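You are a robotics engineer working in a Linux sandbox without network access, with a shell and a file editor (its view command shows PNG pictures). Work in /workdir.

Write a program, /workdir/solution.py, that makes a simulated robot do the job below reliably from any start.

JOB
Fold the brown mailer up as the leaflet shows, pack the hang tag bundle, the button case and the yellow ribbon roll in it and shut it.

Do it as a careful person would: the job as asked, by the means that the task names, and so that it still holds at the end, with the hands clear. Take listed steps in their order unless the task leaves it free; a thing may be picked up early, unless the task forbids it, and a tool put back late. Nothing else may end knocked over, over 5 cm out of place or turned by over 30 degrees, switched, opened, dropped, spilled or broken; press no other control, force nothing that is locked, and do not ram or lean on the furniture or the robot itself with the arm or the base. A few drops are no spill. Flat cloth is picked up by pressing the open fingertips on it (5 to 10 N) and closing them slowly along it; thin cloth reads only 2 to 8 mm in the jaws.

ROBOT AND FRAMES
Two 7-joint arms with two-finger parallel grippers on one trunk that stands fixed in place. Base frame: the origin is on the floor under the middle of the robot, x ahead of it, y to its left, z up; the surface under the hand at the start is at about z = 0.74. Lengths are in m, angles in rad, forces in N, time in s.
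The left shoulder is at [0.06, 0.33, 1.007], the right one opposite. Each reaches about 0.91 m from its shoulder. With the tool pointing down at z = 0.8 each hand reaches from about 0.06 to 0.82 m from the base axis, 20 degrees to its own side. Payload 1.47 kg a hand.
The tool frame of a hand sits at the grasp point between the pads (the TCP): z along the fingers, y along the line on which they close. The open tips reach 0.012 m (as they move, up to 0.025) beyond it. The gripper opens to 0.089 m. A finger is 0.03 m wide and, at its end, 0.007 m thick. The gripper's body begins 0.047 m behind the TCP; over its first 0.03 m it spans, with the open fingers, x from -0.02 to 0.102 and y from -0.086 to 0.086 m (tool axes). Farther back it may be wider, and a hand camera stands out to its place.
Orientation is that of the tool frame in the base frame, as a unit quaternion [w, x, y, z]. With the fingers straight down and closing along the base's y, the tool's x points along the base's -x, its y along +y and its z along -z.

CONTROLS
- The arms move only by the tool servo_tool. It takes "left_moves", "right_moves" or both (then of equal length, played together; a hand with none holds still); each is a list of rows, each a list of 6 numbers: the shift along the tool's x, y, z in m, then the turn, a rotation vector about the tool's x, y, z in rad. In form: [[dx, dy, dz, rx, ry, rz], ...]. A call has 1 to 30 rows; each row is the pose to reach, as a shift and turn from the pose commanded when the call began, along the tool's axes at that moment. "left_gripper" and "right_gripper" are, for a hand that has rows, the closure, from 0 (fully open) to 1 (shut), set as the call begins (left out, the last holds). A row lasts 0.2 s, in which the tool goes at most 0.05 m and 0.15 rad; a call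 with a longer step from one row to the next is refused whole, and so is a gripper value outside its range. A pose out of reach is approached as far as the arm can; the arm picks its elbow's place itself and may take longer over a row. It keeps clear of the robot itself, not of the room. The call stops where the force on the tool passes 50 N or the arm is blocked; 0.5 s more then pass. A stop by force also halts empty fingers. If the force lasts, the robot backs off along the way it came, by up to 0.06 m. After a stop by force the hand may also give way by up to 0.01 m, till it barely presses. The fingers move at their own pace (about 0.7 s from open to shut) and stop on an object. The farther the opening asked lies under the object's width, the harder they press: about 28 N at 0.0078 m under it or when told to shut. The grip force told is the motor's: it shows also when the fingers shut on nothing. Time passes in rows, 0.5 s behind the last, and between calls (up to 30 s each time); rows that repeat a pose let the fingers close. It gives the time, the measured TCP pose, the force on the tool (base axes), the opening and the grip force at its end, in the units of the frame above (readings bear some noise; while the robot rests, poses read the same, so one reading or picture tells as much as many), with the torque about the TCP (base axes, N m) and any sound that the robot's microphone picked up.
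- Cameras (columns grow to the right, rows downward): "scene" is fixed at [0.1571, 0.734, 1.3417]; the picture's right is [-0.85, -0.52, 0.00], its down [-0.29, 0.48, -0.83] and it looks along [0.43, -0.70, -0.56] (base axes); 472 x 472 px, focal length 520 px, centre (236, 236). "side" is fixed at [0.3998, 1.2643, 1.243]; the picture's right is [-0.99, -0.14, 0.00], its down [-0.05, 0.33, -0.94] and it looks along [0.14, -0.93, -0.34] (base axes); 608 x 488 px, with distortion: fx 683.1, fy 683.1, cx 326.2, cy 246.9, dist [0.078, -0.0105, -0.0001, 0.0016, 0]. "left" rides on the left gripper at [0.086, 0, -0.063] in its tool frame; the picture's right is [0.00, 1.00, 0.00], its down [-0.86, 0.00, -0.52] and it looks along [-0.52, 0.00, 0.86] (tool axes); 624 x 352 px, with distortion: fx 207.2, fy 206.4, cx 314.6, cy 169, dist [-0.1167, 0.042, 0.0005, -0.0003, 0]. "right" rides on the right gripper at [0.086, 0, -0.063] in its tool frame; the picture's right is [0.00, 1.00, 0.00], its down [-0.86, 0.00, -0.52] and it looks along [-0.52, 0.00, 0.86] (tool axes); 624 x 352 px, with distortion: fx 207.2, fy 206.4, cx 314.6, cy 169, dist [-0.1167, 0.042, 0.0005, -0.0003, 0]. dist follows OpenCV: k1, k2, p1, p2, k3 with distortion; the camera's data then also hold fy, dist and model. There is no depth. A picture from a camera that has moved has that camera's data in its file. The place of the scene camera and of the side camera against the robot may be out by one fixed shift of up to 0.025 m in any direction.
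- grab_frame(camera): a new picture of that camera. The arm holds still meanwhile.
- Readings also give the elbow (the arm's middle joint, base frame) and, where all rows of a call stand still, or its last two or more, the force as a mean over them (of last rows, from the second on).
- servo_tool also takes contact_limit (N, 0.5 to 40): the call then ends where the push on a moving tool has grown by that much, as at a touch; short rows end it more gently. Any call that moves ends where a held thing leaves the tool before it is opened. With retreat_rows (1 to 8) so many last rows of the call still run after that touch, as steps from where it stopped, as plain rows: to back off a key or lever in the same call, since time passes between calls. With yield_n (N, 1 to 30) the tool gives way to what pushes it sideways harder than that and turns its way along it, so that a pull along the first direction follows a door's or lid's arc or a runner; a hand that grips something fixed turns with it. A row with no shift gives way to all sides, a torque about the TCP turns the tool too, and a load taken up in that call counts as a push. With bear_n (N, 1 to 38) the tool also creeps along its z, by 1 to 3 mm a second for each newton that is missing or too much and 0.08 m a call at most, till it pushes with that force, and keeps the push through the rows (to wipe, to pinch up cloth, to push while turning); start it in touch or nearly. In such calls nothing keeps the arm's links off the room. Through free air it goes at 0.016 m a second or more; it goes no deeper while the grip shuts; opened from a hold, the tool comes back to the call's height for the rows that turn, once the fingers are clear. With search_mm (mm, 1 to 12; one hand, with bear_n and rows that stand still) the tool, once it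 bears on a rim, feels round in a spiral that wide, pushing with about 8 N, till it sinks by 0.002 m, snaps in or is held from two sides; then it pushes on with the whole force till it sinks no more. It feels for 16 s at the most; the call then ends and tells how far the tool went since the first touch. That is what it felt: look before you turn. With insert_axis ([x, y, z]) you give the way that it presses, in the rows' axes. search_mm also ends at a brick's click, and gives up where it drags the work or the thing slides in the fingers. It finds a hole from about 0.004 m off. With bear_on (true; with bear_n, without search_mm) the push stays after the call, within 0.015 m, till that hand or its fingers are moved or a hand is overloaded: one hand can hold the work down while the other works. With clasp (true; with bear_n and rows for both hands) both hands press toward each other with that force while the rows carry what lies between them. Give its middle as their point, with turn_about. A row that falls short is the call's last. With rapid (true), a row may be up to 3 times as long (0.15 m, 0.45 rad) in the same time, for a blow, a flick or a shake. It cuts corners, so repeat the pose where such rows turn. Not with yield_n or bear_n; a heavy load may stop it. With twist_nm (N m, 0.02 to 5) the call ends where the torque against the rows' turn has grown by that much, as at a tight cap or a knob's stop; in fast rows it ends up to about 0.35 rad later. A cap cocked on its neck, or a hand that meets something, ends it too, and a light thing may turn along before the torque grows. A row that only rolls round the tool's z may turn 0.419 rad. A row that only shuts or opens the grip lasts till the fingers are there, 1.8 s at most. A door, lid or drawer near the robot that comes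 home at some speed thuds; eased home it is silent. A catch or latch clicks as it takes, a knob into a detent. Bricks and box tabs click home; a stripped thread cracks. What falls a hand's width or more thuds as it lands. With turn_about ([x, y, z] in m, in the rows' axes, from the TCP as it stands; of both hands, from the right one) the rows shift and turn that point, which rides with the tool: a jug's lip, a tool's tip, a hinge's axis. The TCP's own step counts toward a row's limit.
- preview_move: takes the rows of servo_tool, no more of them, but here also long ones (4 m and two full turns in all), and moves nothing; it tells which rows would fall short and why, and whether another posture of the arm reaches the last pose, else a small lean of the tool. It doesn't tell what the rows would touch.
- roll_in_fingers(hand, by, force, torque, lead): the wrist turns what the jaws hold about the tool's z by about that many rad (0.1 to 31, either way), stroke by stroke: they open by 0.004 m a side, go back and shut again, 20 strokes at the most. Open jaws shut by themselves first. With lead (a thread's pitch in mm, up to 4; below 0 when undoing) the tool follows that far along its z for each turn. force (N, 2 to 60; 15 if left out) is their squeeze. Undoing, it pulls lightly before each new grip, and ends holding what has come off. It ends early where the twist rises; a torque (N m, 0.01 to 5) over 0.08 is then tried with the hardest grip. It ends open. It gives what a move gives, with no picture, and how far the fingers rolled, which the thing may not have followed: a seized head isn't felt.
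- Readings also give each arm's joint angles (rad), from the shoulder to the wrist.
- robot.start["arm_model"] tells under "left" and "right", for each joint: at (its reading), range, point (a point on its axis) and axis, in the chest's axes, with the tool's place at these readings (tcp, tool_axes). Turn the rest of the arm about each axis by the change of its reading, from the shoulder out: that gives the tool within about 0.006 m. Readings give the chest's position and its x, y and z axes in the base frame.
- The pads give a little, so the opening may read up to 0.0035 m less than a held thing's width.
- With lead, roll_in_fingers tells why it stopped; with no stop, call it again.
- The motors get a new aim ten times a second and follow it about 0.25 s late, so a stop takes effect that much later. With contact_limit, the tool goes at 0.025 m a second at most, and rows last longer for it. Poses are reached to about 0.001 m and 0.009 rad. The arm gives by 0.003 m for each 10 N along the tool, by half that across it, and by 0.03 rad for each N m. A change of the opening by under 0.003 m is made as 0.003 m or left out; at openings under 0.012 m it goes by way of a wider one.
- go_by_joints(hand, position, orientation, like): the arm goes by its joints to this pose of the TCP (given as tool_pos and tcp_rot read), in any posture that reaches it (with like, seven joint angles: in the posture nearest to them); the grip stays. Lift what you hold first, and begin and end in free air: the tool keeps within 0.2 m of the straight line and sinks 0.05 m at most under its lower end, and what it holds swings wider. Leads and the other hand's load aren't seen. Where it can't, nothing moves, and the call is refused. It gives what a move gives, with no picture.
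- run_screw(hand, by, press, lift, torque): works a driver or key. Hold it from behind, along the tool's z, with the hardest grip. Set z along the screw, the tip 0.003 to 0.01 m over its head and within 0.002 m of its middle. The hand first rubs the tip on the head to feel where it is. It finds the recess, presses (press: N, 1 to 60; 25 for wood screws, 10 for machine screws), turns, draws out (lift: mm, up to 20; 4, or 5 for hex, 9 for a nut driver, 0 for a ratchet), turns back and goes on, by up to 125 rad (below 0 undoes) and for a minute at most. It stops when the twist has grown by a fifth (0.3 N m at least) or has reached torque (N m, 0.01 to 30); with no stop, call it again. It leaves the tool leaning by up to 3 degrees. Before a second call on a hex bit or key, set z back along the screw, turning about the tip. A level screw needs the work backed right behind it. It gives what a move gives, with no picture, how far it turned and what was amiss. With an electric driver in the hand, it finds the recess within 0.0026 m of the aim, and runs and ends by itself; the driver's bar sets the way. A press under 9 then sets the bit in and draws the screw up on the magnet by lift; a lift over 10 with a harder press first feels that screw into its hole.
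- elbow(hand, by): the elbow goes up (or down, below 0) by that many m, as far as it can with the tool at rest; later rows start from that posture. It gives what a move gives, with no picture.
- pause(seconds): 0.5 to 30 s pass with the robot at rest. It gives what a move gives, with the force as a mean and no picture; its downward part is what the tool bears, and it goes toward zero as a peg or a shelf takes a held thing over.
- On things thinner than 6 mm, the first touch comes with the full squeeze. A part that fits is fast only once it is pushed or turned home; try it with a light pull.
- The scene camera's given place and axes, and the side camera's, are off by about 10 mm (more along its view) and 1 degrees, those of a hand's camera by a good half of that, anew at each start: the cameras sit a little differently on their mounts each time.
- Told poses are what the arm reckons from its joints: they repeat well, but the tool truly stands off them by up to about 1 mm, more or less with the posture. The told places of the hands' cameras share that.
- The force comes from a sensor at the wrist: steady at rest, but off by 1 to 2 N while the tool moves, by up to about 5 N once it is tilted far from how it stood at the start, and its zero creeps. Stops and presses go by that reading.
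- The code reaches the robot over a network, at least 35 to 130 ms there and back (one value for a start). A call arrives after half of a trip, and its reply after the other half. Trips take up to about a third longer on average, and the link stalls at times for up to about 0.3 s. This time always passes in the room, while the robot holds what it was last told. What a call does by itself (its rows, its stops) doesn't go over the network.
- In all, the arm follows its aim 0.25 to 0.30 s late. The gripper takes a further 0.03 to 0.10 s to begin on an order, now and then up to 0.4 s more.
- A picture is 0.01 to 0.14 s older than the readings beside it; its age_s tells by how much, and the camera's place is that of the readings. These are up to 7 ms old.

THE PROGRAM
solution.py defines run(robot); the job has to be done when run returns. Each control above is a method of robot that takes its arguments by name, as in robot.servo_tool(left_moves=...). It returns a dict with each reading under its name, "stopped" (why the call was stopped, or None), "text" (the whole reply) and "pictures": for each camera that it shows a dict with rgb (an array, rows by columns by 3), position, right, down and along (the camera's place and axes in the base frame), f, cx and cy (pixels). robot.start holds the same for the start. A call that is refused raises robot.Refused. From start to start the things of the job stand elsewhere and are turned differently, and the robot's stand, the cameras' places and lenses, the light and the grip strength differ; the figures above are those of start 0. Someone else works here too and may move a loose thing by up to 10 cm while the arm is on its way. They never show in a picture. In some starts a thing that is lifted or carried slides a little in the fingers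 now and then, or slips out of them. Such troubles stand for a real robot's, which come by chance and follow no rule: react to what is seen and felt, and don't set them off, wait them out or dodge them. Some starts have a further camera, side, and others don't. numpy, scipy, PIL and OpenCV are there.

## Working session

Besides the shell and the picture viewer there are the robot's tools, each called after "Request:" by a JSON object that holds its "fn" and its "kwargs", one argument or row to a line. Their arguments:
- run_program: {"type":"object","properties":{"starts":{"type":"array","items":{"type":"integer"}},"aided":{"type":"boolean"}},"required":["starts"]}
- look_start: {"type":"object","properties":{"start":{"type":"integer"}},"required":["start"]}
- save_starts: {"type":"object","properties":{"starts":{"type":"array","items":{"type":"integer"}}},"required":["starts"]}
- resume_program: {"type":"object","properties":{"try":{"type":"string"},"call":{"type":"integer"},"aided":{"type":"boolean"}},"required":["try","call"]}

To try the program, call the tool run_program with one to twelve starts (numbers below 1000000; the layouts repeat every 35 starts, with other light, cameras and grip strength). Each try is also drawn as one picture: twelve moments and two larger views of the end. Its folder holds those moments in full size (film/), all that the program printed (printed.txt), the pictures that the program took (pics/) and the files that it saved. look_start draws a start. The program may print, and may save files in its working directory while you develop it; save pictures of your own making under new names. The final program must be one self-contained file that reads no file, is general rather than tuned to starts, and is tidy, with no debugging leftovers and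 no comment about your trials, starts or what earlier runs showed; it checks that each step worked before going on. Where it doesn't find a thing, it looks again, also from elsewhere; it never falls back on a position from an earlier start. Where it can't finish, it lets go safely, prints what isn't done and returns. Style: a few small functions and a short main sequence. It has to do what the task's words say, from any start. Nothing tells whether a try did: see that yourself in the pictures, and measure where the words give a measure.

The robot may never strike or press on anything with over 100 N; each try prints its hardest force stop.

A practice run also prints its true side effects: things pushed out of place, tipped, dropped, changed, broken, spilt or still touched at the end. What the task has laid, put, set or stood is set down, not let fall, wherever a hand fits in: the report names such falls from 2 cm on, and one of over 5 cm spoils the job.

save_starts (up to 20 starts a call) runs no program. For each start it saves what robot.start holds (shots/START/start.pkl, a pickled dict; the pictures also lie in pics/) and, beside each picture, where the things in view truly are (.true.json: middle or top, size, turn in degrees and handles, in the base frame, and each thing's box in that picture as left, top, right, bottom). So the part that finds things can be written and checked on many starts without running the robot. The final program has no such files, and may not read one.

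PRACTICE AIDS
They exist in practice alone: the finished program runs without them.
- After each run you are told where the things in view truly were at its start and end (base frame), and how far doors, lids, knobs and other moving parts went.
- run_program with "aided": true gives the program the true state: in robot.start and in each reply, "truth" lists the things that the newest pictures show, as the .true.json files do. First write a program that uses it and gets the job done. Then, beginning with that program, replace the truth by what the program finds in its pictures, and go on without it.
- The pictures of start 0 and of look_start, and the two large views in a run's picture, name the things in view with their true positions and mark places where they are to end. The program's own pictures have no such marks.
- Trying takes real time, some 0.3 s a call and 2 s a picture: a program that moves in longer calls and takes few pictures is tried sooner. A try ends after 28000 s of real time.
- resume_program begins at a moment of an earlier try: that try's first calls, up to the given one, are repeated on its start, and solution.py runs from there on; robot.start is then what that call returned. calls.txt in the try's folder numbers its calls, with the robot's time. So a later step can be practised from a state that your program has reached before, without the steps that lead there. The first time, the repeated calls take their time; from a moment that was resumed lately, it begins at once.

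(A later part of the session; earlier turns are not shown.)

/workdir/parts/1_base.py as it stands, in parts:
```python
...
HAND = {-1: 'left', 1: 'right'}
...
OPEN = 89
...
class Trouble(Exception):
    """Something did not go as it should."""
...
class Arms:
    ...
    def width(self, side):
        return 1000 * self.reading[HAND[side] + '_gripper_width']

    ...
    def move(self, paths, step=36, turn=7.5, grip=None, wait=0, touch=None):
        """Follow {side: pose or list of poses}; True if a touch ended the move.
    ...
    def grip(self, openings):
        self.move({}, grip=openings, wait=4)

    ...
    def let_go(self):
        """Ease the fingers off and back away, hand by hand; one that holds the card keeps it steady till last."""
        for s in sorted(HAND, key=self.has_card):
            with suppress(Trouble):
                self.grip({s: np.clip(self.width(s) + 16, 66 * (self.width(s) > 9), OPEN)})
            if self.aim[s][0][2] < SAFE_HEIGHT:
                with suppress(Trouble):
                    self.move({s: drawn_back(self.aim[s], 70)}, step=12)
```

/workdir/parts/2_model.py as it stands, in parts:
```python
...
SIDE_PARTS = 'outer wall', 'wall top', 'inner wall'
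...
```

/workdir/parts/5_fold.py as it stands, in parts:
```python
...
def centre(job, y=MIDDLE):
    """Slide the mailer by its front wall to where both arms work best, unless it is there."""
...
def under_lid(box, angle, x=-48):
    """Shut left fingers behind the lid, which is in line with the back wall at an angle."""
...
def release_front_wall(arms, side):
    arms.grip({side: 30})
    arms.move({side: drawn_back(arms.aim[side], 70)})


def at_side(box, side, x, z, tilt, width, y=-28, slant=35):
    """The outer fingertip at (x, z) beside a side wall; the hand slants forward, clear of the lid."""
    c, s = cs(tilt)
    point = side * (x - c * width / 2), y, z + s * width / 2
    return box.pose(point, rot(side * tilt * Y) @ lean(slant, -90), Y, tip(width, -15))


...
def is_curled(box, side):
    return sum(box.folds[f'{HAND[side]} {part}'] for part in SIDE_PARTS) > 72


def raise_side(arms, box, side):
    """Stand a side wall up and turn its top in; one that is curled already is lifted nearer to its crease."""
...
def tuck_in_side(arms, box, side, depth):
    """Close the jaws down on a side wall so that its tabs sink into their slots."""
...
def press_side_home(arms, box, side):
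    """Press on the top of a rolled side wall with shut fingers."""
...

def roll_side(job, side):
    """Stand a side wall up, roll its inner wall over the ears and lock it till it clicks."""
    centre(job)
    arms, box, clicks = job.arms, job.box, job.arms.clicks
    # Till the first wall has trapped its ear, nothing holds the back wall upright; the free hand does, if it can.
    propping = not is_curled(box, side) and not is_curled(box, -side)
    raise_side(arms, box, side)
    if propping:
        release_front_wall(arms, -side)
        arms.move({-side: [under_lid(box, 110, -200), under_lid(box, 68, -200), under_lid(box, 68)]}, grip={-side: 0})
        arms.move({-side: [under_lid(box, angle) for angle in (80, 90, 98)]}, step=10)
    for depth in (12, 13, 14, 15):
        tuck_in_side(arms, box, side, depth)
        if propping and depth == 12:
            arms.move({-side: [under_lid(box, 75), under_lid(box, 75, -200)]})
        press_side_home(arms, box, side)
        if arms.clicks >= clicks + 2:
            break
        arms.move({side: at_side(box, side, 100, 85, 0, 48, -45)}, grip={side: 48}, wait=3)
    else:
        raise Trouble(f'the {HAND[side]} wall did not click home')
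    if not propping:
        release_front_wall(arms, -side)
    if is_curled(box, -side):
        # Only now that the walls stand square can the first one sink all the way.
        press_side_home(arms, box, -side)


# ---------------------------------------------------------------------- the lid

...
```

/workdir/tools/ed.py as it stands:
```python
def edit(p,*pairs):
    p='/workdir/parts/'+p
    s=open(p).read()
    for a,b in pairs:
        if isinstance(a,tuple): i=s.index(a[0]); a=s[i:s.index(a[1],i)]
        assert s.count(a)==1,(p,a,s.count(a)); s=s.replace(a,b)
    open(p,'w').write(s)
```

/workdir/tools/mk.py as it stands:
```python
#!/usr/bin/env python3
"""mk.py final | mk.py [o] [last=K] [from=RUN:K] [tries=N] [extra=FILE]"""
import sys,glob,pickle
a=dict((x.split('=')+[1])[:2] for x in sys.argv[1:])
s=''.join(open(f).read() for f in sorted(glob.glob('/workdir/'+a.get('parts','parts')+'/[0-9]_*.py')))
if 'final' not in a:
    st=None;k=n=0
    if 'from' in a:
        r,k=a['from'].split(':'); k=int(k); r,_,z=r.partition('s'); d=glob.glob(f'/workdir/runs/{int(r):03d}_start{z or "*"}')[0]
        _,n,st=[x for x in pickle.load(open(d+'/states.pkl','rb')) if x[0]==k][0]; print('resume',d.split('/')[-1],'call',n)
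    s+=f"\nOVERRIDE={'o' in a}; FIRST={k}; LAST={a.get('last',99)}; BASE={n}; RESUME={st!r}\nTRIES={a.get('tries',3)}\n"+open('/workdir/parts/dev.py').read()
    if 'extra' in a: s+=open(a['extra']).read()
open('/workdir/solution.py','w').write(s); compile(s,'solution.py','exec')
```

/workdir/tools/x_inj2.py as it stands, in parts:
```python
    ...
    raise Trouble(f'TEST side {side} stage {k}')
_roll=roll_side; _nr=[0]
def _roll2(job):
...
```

```bash
cd /workdir/tools; python3 - <<'EOF'
from ed import edit
old=open('/workdir/parts/5_fold.py').read()
a=old.index('def roll_side(job, side):'); b=old.index('# ---------------------------------------------------------------------- the lid')
new='''def lock_side(arms, box, side, propping):
    """Tuck a side wall in till its two tabs click, while the other hand props the back wall if need be."""
    clicks = arms.clicks
    if propping:
        release_front_wall(arms, -side)
        arms.move({-side: [under_lid(box, 110, -200), under_lid(box, 68, -200), under_lid(box, 68)]}, grip={-side: 0})
        arms.move({-side: [under_lid(box, angle) for angle in (80, 90, 98)]}, step=10)
    for depth in (12, 13, 14, 15):
        tuck_in_side(arms, box, side, depth)
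        if propping and depth == 12:
            arms.move({-side: [under_lid(box, 75), under_lid(box, 75, -200)]})
        press_side_home(arms, box, side)
        if arms.clicks >= clicks + 2:
            return
        arms.move({side: at_side(box, side, 100, 85, 0, 48, -45)}, grip={side: 48}, wait=3)
    raise Trouble(f'the {HAND[side]} wall did not click home')


def roll_side(job, side):
    """Stand a side wall up, roll its inner wall over the ears and lock it."""
    centre(job)
    arms, box = job.arms, job.box
    propping = not is_curled(box, side) and not is_curled(box, -side)
    raise_side(arms, box, side)
    try:
        lock_side(arms, box, side, propping)
    except Trouble:
        # The wall unrolls and would cling to jaws that are not wide open.
        arms.grip({side: OPEN})
        raise
    if not propping:
        release_front_wall(arms, -side)
    if is_curled(box, -side):
        # Only now that the walls stand square can the first one sink all the way.
        press_side_home(arms, box, -side)


'''
edit('5_fold.py',(old[a:b],new),
("    return sum(box.folds[f'{HAND[side]} {part}'] for part in SIDE_PARTS) > 72","    return any(abs(box.folds[f'{HAND[side]} {part}']) > 35 for part in SIDE_PARTS)"))
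edit('1_base.py',("self.grip({s: np.clip(self.width(s) + 16, 66 * (self.width(s) > 9), OPEN)})","self.grip({s: min(OPEN, self.width(s) + 16)})"))
s=open('x_inj2.py').read(); open('x_inj3.py','w').write(s[:s.index('_roll=roll_side')])
EOF
python3 mk.py extra=x_inj3.py tries=3 last=7
```

```text
(no output)
```

Request:
{"fn": "run_program", "kwargs": {
  "starts": [2100,2137,2248,2285,2322],
  "aided": true
}}

```text
start 2100: the program ran to its end; ended at 751 s after 330 calls; force stops 0; side effects: none; picture: runs/083_start2100/film.png
truly, at the start (base frame, m): brown mailer middle [0.51, 0.151, 0.741], turned -113.0 degrees; hang tag bundle middle [0.571, -0.22, 0.748], turned 61.0 degrees; brown mailer inside top [0.514, 0.15, 0.743], turned -113.0 degrees; button case middle [0.631, 0.47, 0.748], turned 97.0 degrees; yellow ribbon roll middle [0.761, -0.196, 0.748], turned -1.0 degrees; brown mailer right inner wall middle [0.433, -0.027, 0.741], turned to 0.0 degrees (shut 90.0, open 0.0); brown mailer right wall top middle [0.447, 0.005, 0.741], turned to 0.0 degrees (shut 90.0, open 0.0); brown mailer front wall middle [0.427, 0.187, 0.741], turned to 0.0 degrees (shut 90.0, open 0.0); brown mailer right outer wall middle [0.46, 0.037, 0.741], turned to -0.0 degrees (shut 90.0, open 0.0); brown mailer right back ear middle [0.546, 0.01, 0.741], turned to 0.0 degrees (shut 90.0, open 0.0); brown mailer left front ear middle [0.474, 0.293, 0.741], turned to -0.0 degrees (shut 90.0, open 0.0); brown mailer right front ear middle [0.382, 0.08, 0.741], turned to -0.0 degrees (shut 90.0, open 0.0); brown mailer right lid wing middle [0.634, -0.016, 0.741], turned to 0.0 degrees (shut 90.0, open 0.0); brown mailer left outer wall middle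 [0.559, 0.266, 0.741], turned to -0.0 degrees (shut 90.0, open 0.0); brown mailer left wall top middle [0.573, 0.298, 0.741], turned to 0.0 degrees (shut 90.0, open 0.0); brown mailer back wall middle [0.593, 0.116, 0.741], turned to -0.0 degrees (shut 90.0, open 0.0)
truly, at the end (base frame, m): brown mailer middle [0.502, 0.023, 0.741], turned -91.0 degrees; hang tag bundle middle [0.498, -0.384, 0.748], turned 61.0 degrees; brown mailer inside top [0.506, 0.023, 0.743], turned -91.0 degrees; button case middle [0.631, 0.47, 0.748], turned 97.0 degrees; yellow ribbon roll middle [0.624, -0.389, 0.748], turned 4.0 degrees; brown mailer tuck flap middle [0.573, 0.023, 0.946], turned to 1.1 degrees (shut 90.0, open 0.0); brown mailer right lid wing middle [0.571, -0.083, 0.862], turned to 0.1 degrees (shut 90.0, open 0.0); brown mailer left lid wing middle [0.573, 0.128, 0.862], turned to -0.2 degrees (shut 90.0, open 0.0); brown mailer lid middle [0.572, 0.023, 0.861], turned to 7.8 degrees (shut 90.0, open 0.0); brown mailer right inner wall middle [0.501, -0.089, 0.8], turned to 68.3 degrees (shut 90.0, open 0.0); brown mailer right wall top middle [0.5, -0.118, 0.786], turned to 50.8 degrees (shut 90.0, open 0.0); brown mailer right back ear middle [0.539, -0.072, 0.775], turned to 79.7 degrees (shut 90.0, open 0.0); brown mailer left front ear middle [0.465, 0.114, 0.775], turned to 88.6 degrees (shut 90.0, open 0.0); brown mailer left back ear middle [0.54, 0.115, 0.775], turned to 85.8 degrees (shut 90.0, open 0.0); brown mailer right front ear middle [0.464, -0.068, 0.775], turned to 85.7 degrees (shut 90.0, open 0.0); brown mailer right outer wall middle [0.501, -0.094, 0.762], turned to 40.2 degrees (shut 90.0, open 0.0)
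truly, parts that move: brown mailer right inner wall turns from 90 (shut) to 0 (open) degrees: 0 at the start, 0 to 122.3 on the way, 68.3 at the end; brown mailer right wall top turns from 90 (shut) to 0 (open) degrees: 0 at the start, -0.5 to 95.1 on the way, 50.8 at the end; brown mailer front wall turns from 90 (shut) to 0 (open) degrees: 0 at the start, 0 to 138.2 on the way, 82.1 at the end; brown mailer right outer wall turns from 90 (shut) to 0 (open) degrees: -0 at the start, -0 to 90.4 on the way, 40.2 at the end; brown mailer right back ear turns from 90 (shut) to 0 (open) degrees: 0 at the start, -3.9 to 145.7 on the way, 79.7 at the end; brown mailer left front ear turns from 90 (shut) to 0 (open) degrees: -0 at the start, -6.9 to 151.6 on the way, 88.6 at the end; brown mailer right front ear turns from 90 (shut) to 0 (open) degrees: -0 at the start, -6.9 to 146.5 on the way, 85.7 at the end; brown mailer right lid wing turns from 90 (shut) to 0 (open) degrees: 0 at the start, 0 to 0.1 on the way, 0.1 at the end
  #36 TROUBLE the yellow ribbon roll is not in the fingers
  #229 TROUBLE TEST side 1 stage 6
  #270 TROUBLE the jaws are jammed on the right wall
  #311 TROUBLE the jaws are jammed on the right wall
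Gave up: the jaws are jammed on the right wall. Not done: roll the right wall in; bend the lid back; roll the left wall in; pack the things; fold the tuck flap; fold the wings in; shut the lid.

start 2137: the program ran to its end; ended at 706 s after 303 calls; force stops 0; side effects: none; picture: runs/083_start2137/film.png
truly, at the start (base frame, m): brown mailer middle [0.513, 0.078, 0.741], turned -83.0 degrees; hang tag bundle middle [0.548, -0.255, 0.748], turned -27.0 degrees; brown mailer inside top [0.517, 0.079, 0.743], turned -83.0 degrees; button case middle [0.53, 0.43, 0.748], turned -118.0 degrees; yellow ribbon roll middle [0.661, -0.155, 0.748], turned -120.0 degrees; brown mailer left inner wall middle [0.488, 0.271, 0.741], turned to 0.0 degrees (shut 90.0, open 0.0); brown mailer left wall top middle [0.492, 0.237, 0.741], turned to 0.0 degrees (shut 90.0, open 0.0); brown mailer left back ear middle [0.586, 0.205, 0.741], turned to 0.0 degrees (shut 90.0, open 0.0); brown mailer left outer wall middle [0.497, 0.202, 0.741], turned to -0.0 degrees (shut 90.0, open 0.0); brown mailer right inner wall middle [0.538, -0.114, 0.741], turned to 0.0 degrees (shut 90.0, open 0.0); brown mailer right front ear middle [0.439, -0.048, 0.741], turned to -0.0 degrees (shut 90.0, open 0.0); brown mailer right wall top middle [0.533, -0.08, 0.741], turned to 0.0 degrees (shut 90.0, open 0.0); brown mailer left lid wing middle [0.678, 0.206, 0.741], turned to 0.0 degrees (shut 90.0, open 0.0); brown mailer right outer wall middle [0.529, -0.046, 0.741], turned to -0.0 degrees (shut 90.0, open 0.0); brown mailer left front ear middle [0.409, 0.182, 0.741], turned to -0.0 degrees (shut 90.0, open 0.0); brown mailer right back ear middle [0.616, -0.025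, 0.741], turned to 0.0 degrees (shut 90.0, open 0.0)
truly, at the end (base frame, m): brown mailer middle [0.501, 0.028, 0.741], turned -92.0 degrees; hang tag bundle middle [0.512, -0.394, 0.748], turned -26.0 degrees; brown mailer inside top [0.505, 0.028, 0.743], turned -92.0 degrees; button case middle [0.53, 0.43, 0.748], turned -118.0 degrees; yellow ribbon roll middle [0.634, -0.39, 0.748], turned -127.0 degrees; brown mailer tuck flap middle [0.575, 0.026, 0.946], turned to 1.1 degrees (shut 90.0, open 0.0); brown mailer right lid wing middle [0.569, -0.079, 0.862], turned to 0.0 degrees (shut 90.0, open 0.0); brown mailer left lid wing middle [0.575, 0.131, 0.862], turned to 0.5 degrees (shut 90.0, open 0.0); brown mailer lid middle [0.572, 0.026, 0.861], turned to 7.7 degrees (shut 90.0, open 0.0); brown mailer right inner wall middle [0.498, -0.084, 0.8], turned to 69.1 degrees (shut 90.0, open 0.0); brown mailer right wall top middle [0.497, -0.113, 0.786], turned to 49.7 degrees (shut 90.0, open 0.0); brown mailer right back ear middle [0.537, -0.068, 0.776], turned to 79.8 degrees (shut 90.0, open 0.0); brown mailer left front ear middle [0.466, 0.12, 0.775], turned to 87.1 degrees (shut 90.0, open 0.0); brown mailer left back ear middle [0.541, 0.119, 0.776], turned to 85.6 degrees (shut 90.0, open 0.0); brown mailer right front ear middle [0.461, -0.062, 0.775], turned to 86.5 degrees (shut 90.0, open 0.0); brown mailer right outer wall middle [0.497, -0.089, 0.762], turned to 40.4 degrees (shut 90.0, open 0.0)
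truly, parts that move: brown mailer left inner wall turns from 90 (shut) to 0 (open) degrees: 0 at the start, 0 to 1.2 on the way, 1.2 at the end; brown mailer left wall top turns from 90 (shut) to 0 (open) degrees: 0 at the start, -0.4 to 1.4 on the way, 1 at the end; brown mailer left back ear turns from 90 (shut) to 0 (open) degrees: 0 at the start, -1.3 to 146.7 on the way, 85.6 at the end; brown mailer left outer wall turns from 90 (shut) to 0 (open) degrees: -0 at the start, -0.2 to 4.8 on the way, 0.4 at the end; brown mailer right inner wall turns from 90 (shut) to 0 (open) degrees: 0 at the start, 0 to 122 on the way, 69.1 at the end; brown mailer right front ear turns from 90 (shut) to 0 (open) degrees: -0 at the start, -5.4 to 147.4 on the way, 86.5 at the end; brown mailer right wall top turns from 90 (shut) to 0 (open) degrees: 0 at the start, -0.5 to 92.2 on the way, 49.7 at the end; brown mailer left lid wing turns from 90 (shut) to 0 (open) degrees: 0 at the start, 0 to 0.6 on the way, 0.5 at the end
  #204 TROUBLE TEST side 1 stage 4
  #245 TROUBLE the jaws are jammed on the right wall
  #286 TROUBLE the jaws are jammed on the right wall
Gave up: the jaws are jammed on the right wall. Not done: roll the right wall in; bend the lid back; roll the left wall in; pack the things; fold the tuck flap; fold the wings in; shut the lid.

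start 2248: the program ran to its end; ended at 743 s after 316 calls; force stops 0; side effects: none; picture: runs/083_start2248/film.png
truly, at the start (base frame, m): brown mailer middle [0.445, 0.094, 0.741], turned -72.0 degrees; hang tag bundle middle [0.573, -0.177, 0.748], turned 56.0 degrees; brown mailer inside top [0.449, 0.095, 0.743], turned -72.0 degrees; button case middle [0.484, 0.356, 0.748], turned 85.0 degrees; yellow ribbon roll middle [0.41, -0.174, 0.748], turned -130.0 degrees; brown mailer left back ear middle [0.494, 0.232, 0.741], turned to 0.0 degrees (shut 90.0, open 0.0); brown mailer left outer wall middle [0.406, 0.213, 0.741], turned to -0.0 degrees (shut 90.0, open 0.0); brown mailer left wall top middle [0.396, 0.246, 0.741], turned to 0.0 degrees (shut 90.0, open 0.0); brown mailer left lid wing middle [0.584, 0.25, 0.741], turned to 0.0 degrees (shut 90.0, open 0.0); brown mailer back wall middle [0.531, 0.122, 0.741], turned to -0.0 degrees (shut 90.0, open 0.0); brown mailer left inner wall middle [0.385, 0.278, 0.741], turned to 0.0 degrees (shut 90.0, open 0.0); brown mailer lid middle [0.616, 0.149, 0.741], turned to -0.0 degrees (shut 90.0, open 0.0); brown mailer left front ear middle [0.324, 0.177, 0.741], turned to -0.0 degrees (shut 90.0, open 0.0); brown mailer right front ear middle [0.397, -0.044, 0.741], turned to -0.0 degrees (shut 90.0, open 0.0); brown mailer front wall middle [0.359, 0.066, 0.741], turned to 0.0 degrees (shut 90.0, open 0.0); brown mailer tuck flap middle [0.697, 0.176, 0.741], turned to -0.0 degrees (shut 90.0, open 0.0)
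truly, at the end (base frame, m): brown mailer middle [0.503, 0.033, 0.741], turned -92.0 degrees; hang tag bundle middle [0.5, -0.383, 0.748], turned 56.0 degrees; brown mailer inside top [0.507, 0.033, 0.743], turned -92.0 degrees; button case middle [0.497, 0.447, 0.748], turned 86.0 degrees; yellow ribbon roll middle [0.635, -0.387, 0.748], turned -130.0 degrees; brown mailer tuck flap middle [0.577, 0.031, 0.946], turned to 1.1 degrees (shut 90.0, open 0.0); brown mailer right lid wing middle [0.571, -0.075, 0.862], turned to 0.0 degrees (shut 90.0, open 0.0); brown mailer left lid wing middle [0.578, 0.136, 0.862], turned to 0.4 degrees (shut 90.0, open 0.0); brown mailer lid middle [0.574, 0.031, 0.861], turned to 7.8 degrees (shut 90.0, open 0.0); brown mailer right inner wall middle [0.499, -0.08, 0.8], turned to 68.6 degrees (shut 90.0, open 0.0); brown mailer right wall top middle [0.498, -0.109, 0.785], turned to 50.4 degrees (shut 90.0, open 0.0); brown mailer right back ear middle [0.538, -0.063, 0.776], turned to 80.0 degrees (shut 90.0, open 0.0); brown mailer left front ear middle [0.468, 0.125, 0.775], turned to 87.1 degrees (shut 90.0, open 0.0); brown mailer left back ear middle [0.544, 0.123, 0.776], turned to 86.3 degrees (shut 90.0, open 0.0); brown mailer right front ear middle [0.462, -0.058, 0.775], turned to 85.3 degrees (shut 90.0, open 0.0); brown mailer right outer wall middle [0.499, -0.085, 0.762], turned to 39.9 degrees (shut 90.0, open 0.0)
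truly, parts that move: brown mailer left back ear turns from 90 (shut) to 0 (open) degrees: 0 at the start, -1.2 to 148.7 on the way, 86.3 at the end; brown mailer left outer wall turns from 90 (shut) to 0 (open) degrees: -0 at the start, -0.4 to 5 on the way, 0.4 at the end; brown mailer left wall top turns from 90 (shut) to 0 (open) degrees: 0 at the start, -0.5 to 1.5 on the way, 1 at the end; brown mailer left lid wing turns from 90 (shut) to 0 (open) degrees: 0 at the start, 0 to 0.6 on the way, 0.4 at the end; brown mailer back wall turns from 90 (shut) to 0 (open) degrees: -0 at the start, -0.7 to 91.5 on the way, 85 at the end; brown mailer left inner wall turns from 90 (shut) to 0 (open) degrees: 0 at the start, 0 to 1.2 on the way, 1.2 at the end; brown mailer lid turns from 90 (shut) to 0 (open) degrees: -0 at the start, -0 to 20.9 on the way, 7.8 at the end; brown mailer left front ear turns from 90 (shut) to 0 (open) degrees: -0 at the start, -5.2 to 148.7 on the way, 87.1 at the end
  #226 TROUBLE TEST side 1 stage 3
  #264 TROUBLE the jaws are jammed on the right wall
  #302 TROUBLE the jaws are jammed on the right wall
Gave up: the jaws are jammed on the right wall. Not done: roll the right wall in; bend the lid back; roll the left wall in; pack the things; fold the tuck flap; fold the wings in; shut the lid.

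start 2285: the program ran to its end; ended at 760 s after 332 calls; force stops 0; side effects: none; picture: runs/083_start2285/film.png
truly, at the start (base frame, m): brown mailer middle [0.486, 0.106, 0.741], turned -145.0 degrees; hang tag bundle middle [0.392, -0.208, 0.748], turned 58.0 degrees; brown mailer inside top [0.488, 0.103, 0.743], turned -145.0 degrees; button case middle [0.629, 0.381, 0.748], turned 16.0 degrees; yellow ribbon roll middle [0.579, -0.248, 0.748], turned -105.0 degrees; brown mailer right lid wing middle [0.504, -0.102, 0.741], turned to 0.0 degrees (shut 90.0, open 0.0); brown mailer tuck flap middle [0.639, -0.11, 0.741], turned to -0.0 degrees (shut 90.0, open 0.0); brown mailer lid middle [0.589, -0.04, 0.741], turned to -0.0 degrees (shut 90.0, open 0.0); brown mailer right back ear middle [0.442, -0.034, 0.741], turned to 0.0 degrees (shut 90.0, open 0.0); brown mailer back wall middle [0.538, 0.032, 0.741], turned to -0.0 degrees (shut 90.0, open 0.0); brown mailer front wall middle [0.434, 0.18, 0.741], turned to 0.0 degrees (shut 90.0, open 0.0); brown mailer left front ear middle [0.529, 0.246, 0.741], turned to -0.0 degrees (shut 90.0, open 0.0); brown mailer right outer wall middle [0.384, 0.034, 0.741], turned to -0.0 degrees (shut 90.0, open 0.0); brown mailer right wall top middle [0.355, 0.014, 0.741], turned to 0.0 degrees (shut 90.0, open 0.0); brown mailer right front ear middle [0.34, 0.112, 0.741], turned to -0.0 degrees (shut 90.0, open 0.0); brown mailer left lid wing middle [0.676, 0.02, 0.741], turned to 0.0 degrees (shut 90.0, open 0.0)
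truly, at the end (base frame, m): brown mailer middle [0.517, 0.034, 0.741], turned -92.0 degrees; hang tag bundle middle [0.63, -0.383, 0.748], turned 59.0 degrees; brown mailer inside top [0.521, 0.034, 0.743], turned -92.0 degrees; button case middle [0.491, 0.439, 0.748], turned 16.0 degrees; yellow ribbon roll middle [0.496, -0.387, 0.748], turned -103.0 degrees; brown mailer tuck flap middle [0.596, 0.032, 0.946], turned to 1.1 degrees (shut 90.0, open 0.0); brown mailer right lid wing middle [0.588, -0.074, 0.861], turned to 0.0 degrees (shut 90.0, open 0.0); brown mailer left lid wing middle [0.595, 0.137, 0.861], turned to 0.3 degrees (shut 90.0, open 0.0); brown mailer lid middle [0.592, 0.032, 0.861], turned to 7.4 degrees (shut 90.0, open 0.0); brown mailer right inner wall middle [0.513, -0.078, 0.801], turned to 70.8 degrees (shut 90.0, open 0.0); brown mailer right wall top middle [0.512, -0.107, 0.786], turned to 47.1 degrees (shut 90.0, open 0.0); brown mailer right back ear middle [0.553, -0.063, 0.776], turned to 77.5 degrees (shut 90.0, open 0.0); brown mailer left back ear middle [0.56, 0.124, 0.776], turned to 88.3 degrees (shut 90.0, open 0.0); brown mailer left front ear middle [0.483, 0.123, 0.775], turned to 96.1 degrees (shut 90.0, open 0.0); brown mailer right front ear middle [0.476, -0.056, 0.775], turned to 85.7 degrees (shut 90.0, open 0.0); brown mailer right outer wall middle [0.513, -0.083, 0.762], turned to 40.7 degrees (shut 90.0, open 0.0)
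truly, parts that move: brown mailer right lid wing turns from 90 (shut) to 0 (open) degrees: 0 at the start, 0 to 0 on the way, 0 at the end; brown mailer tuck flap turns from 90 (shut) to 0 (open) degrees: -0 at the start, -0 to 1.9 on the way, 1.1 at the end; brown mailer lid turns from 90 (shut) to 0 (open) degrees: -0 at the start, -0 to 20.9 on the way, 7.4 at the end; brown mailer right back ear turns from 90 (shut) to 0 (open) degrees: 0 at the start, -3.7 to 144.4 on the way, 77.5 at the end; brown mailer back wall turns from 90 (shut) to 0 (open) degrees: -0 at the start, -0.7 to 91.5 on the way, 83.6 at the end; brown mailer front wall turns from 90 (shut) to 0 (open) degrees: 0 at the start, 0 to 137.6 on the way, 81.7 at the end; brown mailer left front ear turns from 90 (shut) to 0 (open) degrees: -0 at the start, -5.8 to 163.8 on the way, 96.1 at the end; brown mailer right outer wall turns from 90 (shut) to 0 (open) degrees: -0 at the start, -0 to 90.4 on the way, 40.7 at the end
  #12 TROUBLE the button case is not where it was
  #20 TROUBLE the button case is not where it was
  #26 TROUBLE the button case is not where it was
  #239 TROUBLE TEST side 1 stage 1
  #280 TROUBLE the jaws are jammed on the right wall
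  #318 TROUBLE the jaws are jammed on the right wall
Gave up: the jaws are jammed on the right wall. Not done: roll the right wall in; bend the lid back; roll the left wall in; pack the things; fold the tuck flap; fold the wings in; shut the lid.

start 2322: the program ran to its end; ended at 722 s after 316 calls; force stops 0; side effects: none; picture: runs/083_start2322/film.png
truly, at the start (base frame, m): brown mailer middle [0.466, -0.038, 0.741], turned -8.0 degrees; hang tag bundle middle [0.463, -0.349, 0.748], turned 164.0 degrees; brown mailer inside top [0.467, -0.034, 0.743], turned -8.0 degrees; button case middle [0.449, 0.399, 0.748], turned 137.0 degrees; yellow ribbon roll middle [0.599, -0.257, 0.748], turned 157.0 degrees; brown mailer right front ear middle [0.569, -0.142, 0.741], turned to -0.0 degrees (shut 90.0, open 0.0); brown mailer front wall middle [0.454, -0.127, 0.741], turned to 0.0 degrees (shut 90.0, open 0.0); brown mailer left lid wing middle [0.386, 0.155, 0.741], turned to 0.0 degrees (shut 90.0, open 0.0); brown mailer lid middle [0.49, 0.14, 0.741], turned to -0.0 degrees (shut 90.0, open 0.0); brown mailer right wall top middle [0.624, -0.06, 0.741], turned to 0.0 degrees (shut 90.0, open 0.0); brown mailer tuck flap middle [0.502, 0.224, 0.741], turned to -0.0 degrees (shut 90.0, open 0.0); brown mailer right outer wall middle [0.59, -0.055, 0.741], turned to -0.0 degrees (shut 90.0, open 0.0); brown mailer right inner wall middle [0.658, -0.064, 0.741], turned to 0.0 degrees (shut 90.0, open 0.0); brown mailer left back ear middle [0.363, 0.066, 0.741], turned to 0.0 degrees (shut 90.0, open 0.0); brown mailer back wall middle [0.478, 0.052, 0.741], turned to -0.0 degrees (shut 90.0, open 0.0); brown mailer right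 lid wing middle [0.595, 0.126, 0.741], turned to 0.0 degrees (shut 90.0, open 0.0)
truly, at the end (base frame, m): brown mailer middle [0.508, 0.03, 0.741], turned -93.0 degrees; hang tag bundle middle [0.522, -0.362, 0.748], turned 147.0 degrees; brown mailer inside top [0.512, 0.03, 0.743], turned -93.0 degrees; button case middle [0.491, 0.444, 0.748], turned 137.0 degrees; yellow ribbon roll middle [0.396, -0.389, 0.748], turned 158.0 degrees; brown mailer tuck flap middle [0.591, 0.025, 0.945], turned to 1.1 degrees (shut 90.0, open 0.0); brown mailer right lid wing middle [0.578, -0.08, 0.861], turned to -0.1 degrees (shut 90.0, open 0.0); brown mailer left lid wing middle [0.591, 0.13, 0.861], turned to 0.6 degrees (shut 90.0, open 0.0); brown mailer lid middle [0.585, 0.025, 0.86], turned to 7.1 degrees (shut 90.0, open 0.0); brown mailer right inner wall middle [0.501, -0.083, 0.801], turned to 71.9 degrees (shut 90.0, open 0.0); brown mailer right wall top middle [0.499, -0.111, 0.786], turned to 44.5 degrees (shut 90.0, open 0.0); brown mailer right back ear middle [0.542, -0.068, 0.776], turned to 77.5 degrees (shut 90.0, open 0.0); brown mailer left front ear middle [0.476, 0.121, 0.775], turned to 92.5 degrees (shut 90.0, open 0.0); brown mailer left back ear middle [0.553, 0.119, 0.776], turned to 87.1 degrees (shut 90.0, open 0.0); brown mailer right front ear middle [0.465, -0.059, 0.775], turned to 85.9 degrees (shut 90.0, open 0.0); brown mailer right outer wall middle [0.501, -0.087, 0.762], turned to 40.8 degrees (shut 90.0, open 0.0)
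truly, parts that move: brown mailer right front ear turns from 90 (shut) to 0 (open) degrees: -0 at the start, -4.9 to 145.9 on the way, 85.9 at the end; brown mailer front wall turns from 90 (shut) to 0 (open) degrees: 0 at the start, 0 to 137.2 on the way, 81.4 at the end; brown mailer left lid wing turns from 90 (shut) to 0 (open) degrees: 0 at the start, 0 to 0.8 on the way, 0.6 at the end; brown mailer lid turns from 90 (shut) to 0 (open) degrees: -0 at the start, -0 to 20.6 on the way, 7.1 at the end; brown mailer right wall top turns from 90 (shut) to 0 (open) degrees: 0 at the start, -0.6 to 92.6 on the way, 44.5 at the end; brown mailer tuck flap turns from 90 (shut) to 0 (open) degrees: -0 at the start, -0 to 2.3 on the way, 1.1 at the end; brown mailer right outer wall turns from 90 (shut) to 0 (open) degrees: -0 at the start, -0 to 90.4 on the way, 40.8 at the end; brown mailer right inner wall turns from 90 (shut) to 0 (open) degrees: 0 at the start, 0 to 122.1 on the way, 71.9 at the end
  #14 TROUBLE the hang tag bundle is not where it was
  #20 TROUBLE the hang tag bundle is not where it was
  #222 TROUBLE TEST side 1 stage 3
  #261 TROUBLE the jaws are jammed on the right wall
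  #299 TROUBLE the jaws are jammed on the right wall
Gave up: the jaws are jammed on the right wall. Not done: roll the right wall in; bend the lid back; roll the left wall in; pack the things; fold the tuck flap; fold the wings in; shut the lid.
```

```bash
cd /workdir/tools; python3 mk.py final; cd /workdir; cmp <(cat parts/[0-9]_*.py) solution.py && echo same; awk 'length>120' solution.py | wc -l; wc -l solution.py; diff <(cat parts_076/[0-9]_*.py) solution.py
```

```text
same
0
1380 solution.py
23c23
< TRIES = 3
---
> TRIES = 4
257a258,260
>     def has_card(self, side):
>         return 1 < self.width(side) < 9
> 
259,263c262,263
<         """Ease the fingers off whatever they hold and back away from it."""
<         with suppress(Trouble):
<             self.grip({s: min(OPEN, self.width(s) + 16) for s in HAND})
<         low = [s for s in HAND if self.aim[s][0][2] < SAFE_HEIGHT]
<         if low:
---
>         """Ease the fingers off and back away, hand by hand; one that holds the card keeps it steady till last."""
>         for s in sorted(HAND, key=self.has_card):
265c265,268
<                 self.move({s: drawn_back(self.aim[s], 70) for s in low}, step=12)
---
>                 self.grip({s: min(OPEN, self.width(s) + 16)})
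>             if self.aim[s][0][2] < SAFE_HEIGHT:
>                 with suppress(Trouble):
>                     self.move({s: drawn_back(self.aim[s], 70)}, step=12)
304a308
> SIDE_PARTS = 'outer wall', 'wall top', 'inner wall'
899c903
<     if not all(1 < arms.width(s) < 9 for s in sides):
---
>     if not all(map(arms.has_card, sides)):
1039a1044,1048
> def release_front_wall(arms, side):
>     arms.grip({side: 30})
>     arms.move({side: drawn_back(arms.aim[side], 70)})
> 
> 
1047,1051c1056,1059
< def raise_side(arms, box, side):
<     """Lift the mailer to get a finger under a side wall, stand that up and turn its top in."""
<     def under(angle, radius=112):
<         c, s = cs(angle)
<         return at_side(box, side, 96.7 + radius * c, radius * s - 3.5, 55, 0)
---
> def under_side(box, side, angle, radius):
>     """Shut fingers under a side wall at an angle."""
>     c, s = cs(angle)
>     return at_side(box, side, 96.7 + radius * c, radius * s - 3.5, 55, 0)
1052a1061,1063
> 
> def get_under_side(arms, box, side, angle, radius):
>     """Lift the mailer by its front wall and set it down again with a finger under a side wall."""
1062,1066c1073,1093
<     arms.move({side: at_side(box, side, 203, 22, 55, 0)}, step=10)
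<     arms.move({-side: holding, side: under(23)}, step=8)
<     arms.move({side: [under(angle) for angle in range(30, 91, 10)] + [under(88, 100)]}, step=12)
<     check_free(arms, side)
<     arms.move({side: at_side(box, side, 131, 54, 55, 48)}, grip={side: 48}, step=20, wait=2)
---
>     arms.move({side: at_side(box, side, 91 + radius, 22, 55, 0)}, step=10)
>     arms.move({-side: holding, side: under_side(box, side, angle, radius)}, step=8)
>     if arms.pose(-side)[0][2] > holding[0][2] + 2.2:
>         raise Trouble('the mailer has slipped in the fingers')
> 
> 
> def is_curled(box, side):
>     return any(abs(box.folds[f'{HAND[side]} {part}']) > 35 for part in SIDE_PARTS)
> 
> 
> def raise_side(arms, box, side):
>     """Stand a side wall up and turn its top in; one that is curled already is lifted nearer to its crease."""
>     if is_curled(box, side):
>         get_under_side(arms, box, side, 33, 50)
>         arms.move({side: at_side(box, side, 125, 34, 55, 48)}, grip={side: 48}, step=8, wait=2)
>     else:
>         get_under_side(arms, box, side, 23, 112)
>         sweep = [under_side(box, side, angle, 112) for angle in range(30, 91, 10)]
>         arms.move({side: sweep + [under_side(box, side, 88, 100)]}, step=12)
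>         check_free(arms, side)
>         arms.move({side: at_side(box, side, 131, 54, 55, 48)}, grip={side: 48}, step=20, wait=2)
1077a1105,1106
>         if arms.width(side) > width + 12:
>             raise Trouble(f'the jaws are jammed on the {HAND[side]} wall')
1097,1106c1126,1130
< def roll_side(job, side):
<     """Stand a side wall up, roll its inner wall over the ears and lock it till it clicks."""
<     centre(job)
<     arms, box, clicks = job.arms, job.box, job.arms.clicks
<     first = box.folds[HAND[-side] + ' outer wall'] < 45
<     raise_side(arms, box, side)
<     if first:
<         # Nothing holds the back wall upright yet, so the free hand does while its ear is trapped.
<         arms.grip({-side: 30})
<         arms.move({-side: drawn_back(arms.aim[-side], 70)})
---
> def lock_side(arms, box, side, propping):
>     """Tuck a side wall in till its two tabs click, while the other hand props the back wall if need be."""
>     clicks = arms.clicks
>     if propping:
>         release_front_wall(arms, -side)
1111c1135
<         if first and depth == 12:
---
>         if propping and depth == 12:
1115c1139
<             break
---
>             return
1117,1119c1141,1158
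<     else:
<         raise Trouble(f'the {HAND[side]} wall did not click home')
<     if not first:
---
>     raise Trouble(f'the {HAND[side]} wall did not click home')
> 
> 
> def roll_side(job, side):
>     """Stand a side wall up, roll its inner wall over the ears and lock it."""
>     centre(job)
>     arms, box = job.arms, job.box
>     propping = not is_curled(box, side) and not is_curled(box, -side)
>     raise_side(arms, box, side)
>     try:
>         lock_side(arms, box, side, propping)
>     except Trouble:
>         # The wall unrolls and would cling to jaws that are not wide open.
>         arms.grip({side: OPEN})
>         raise
>     if not propping:
>         release_front_wall(arms, -side)
>     if is_curled(box, -side):
1121,1122d1159
<         arms.grip({-side: 30})
<         arms.move({-side: drawn_back(arms.aim[-side], 70)})
1185,1186c1222
<     arms.grip({1: 30})
<     arms.move({1: drawn_back(holding, 70)})
---
>     release_front_wall(arms, 1)
1292c1328
<     parts = [f'{HAND[side]} {part}' for part in ('outer wall', 'wall top', 'inner wall')]
---
>     parts = [f'{HAND[side]} {part}' for part in SIDE_PARTS]
```

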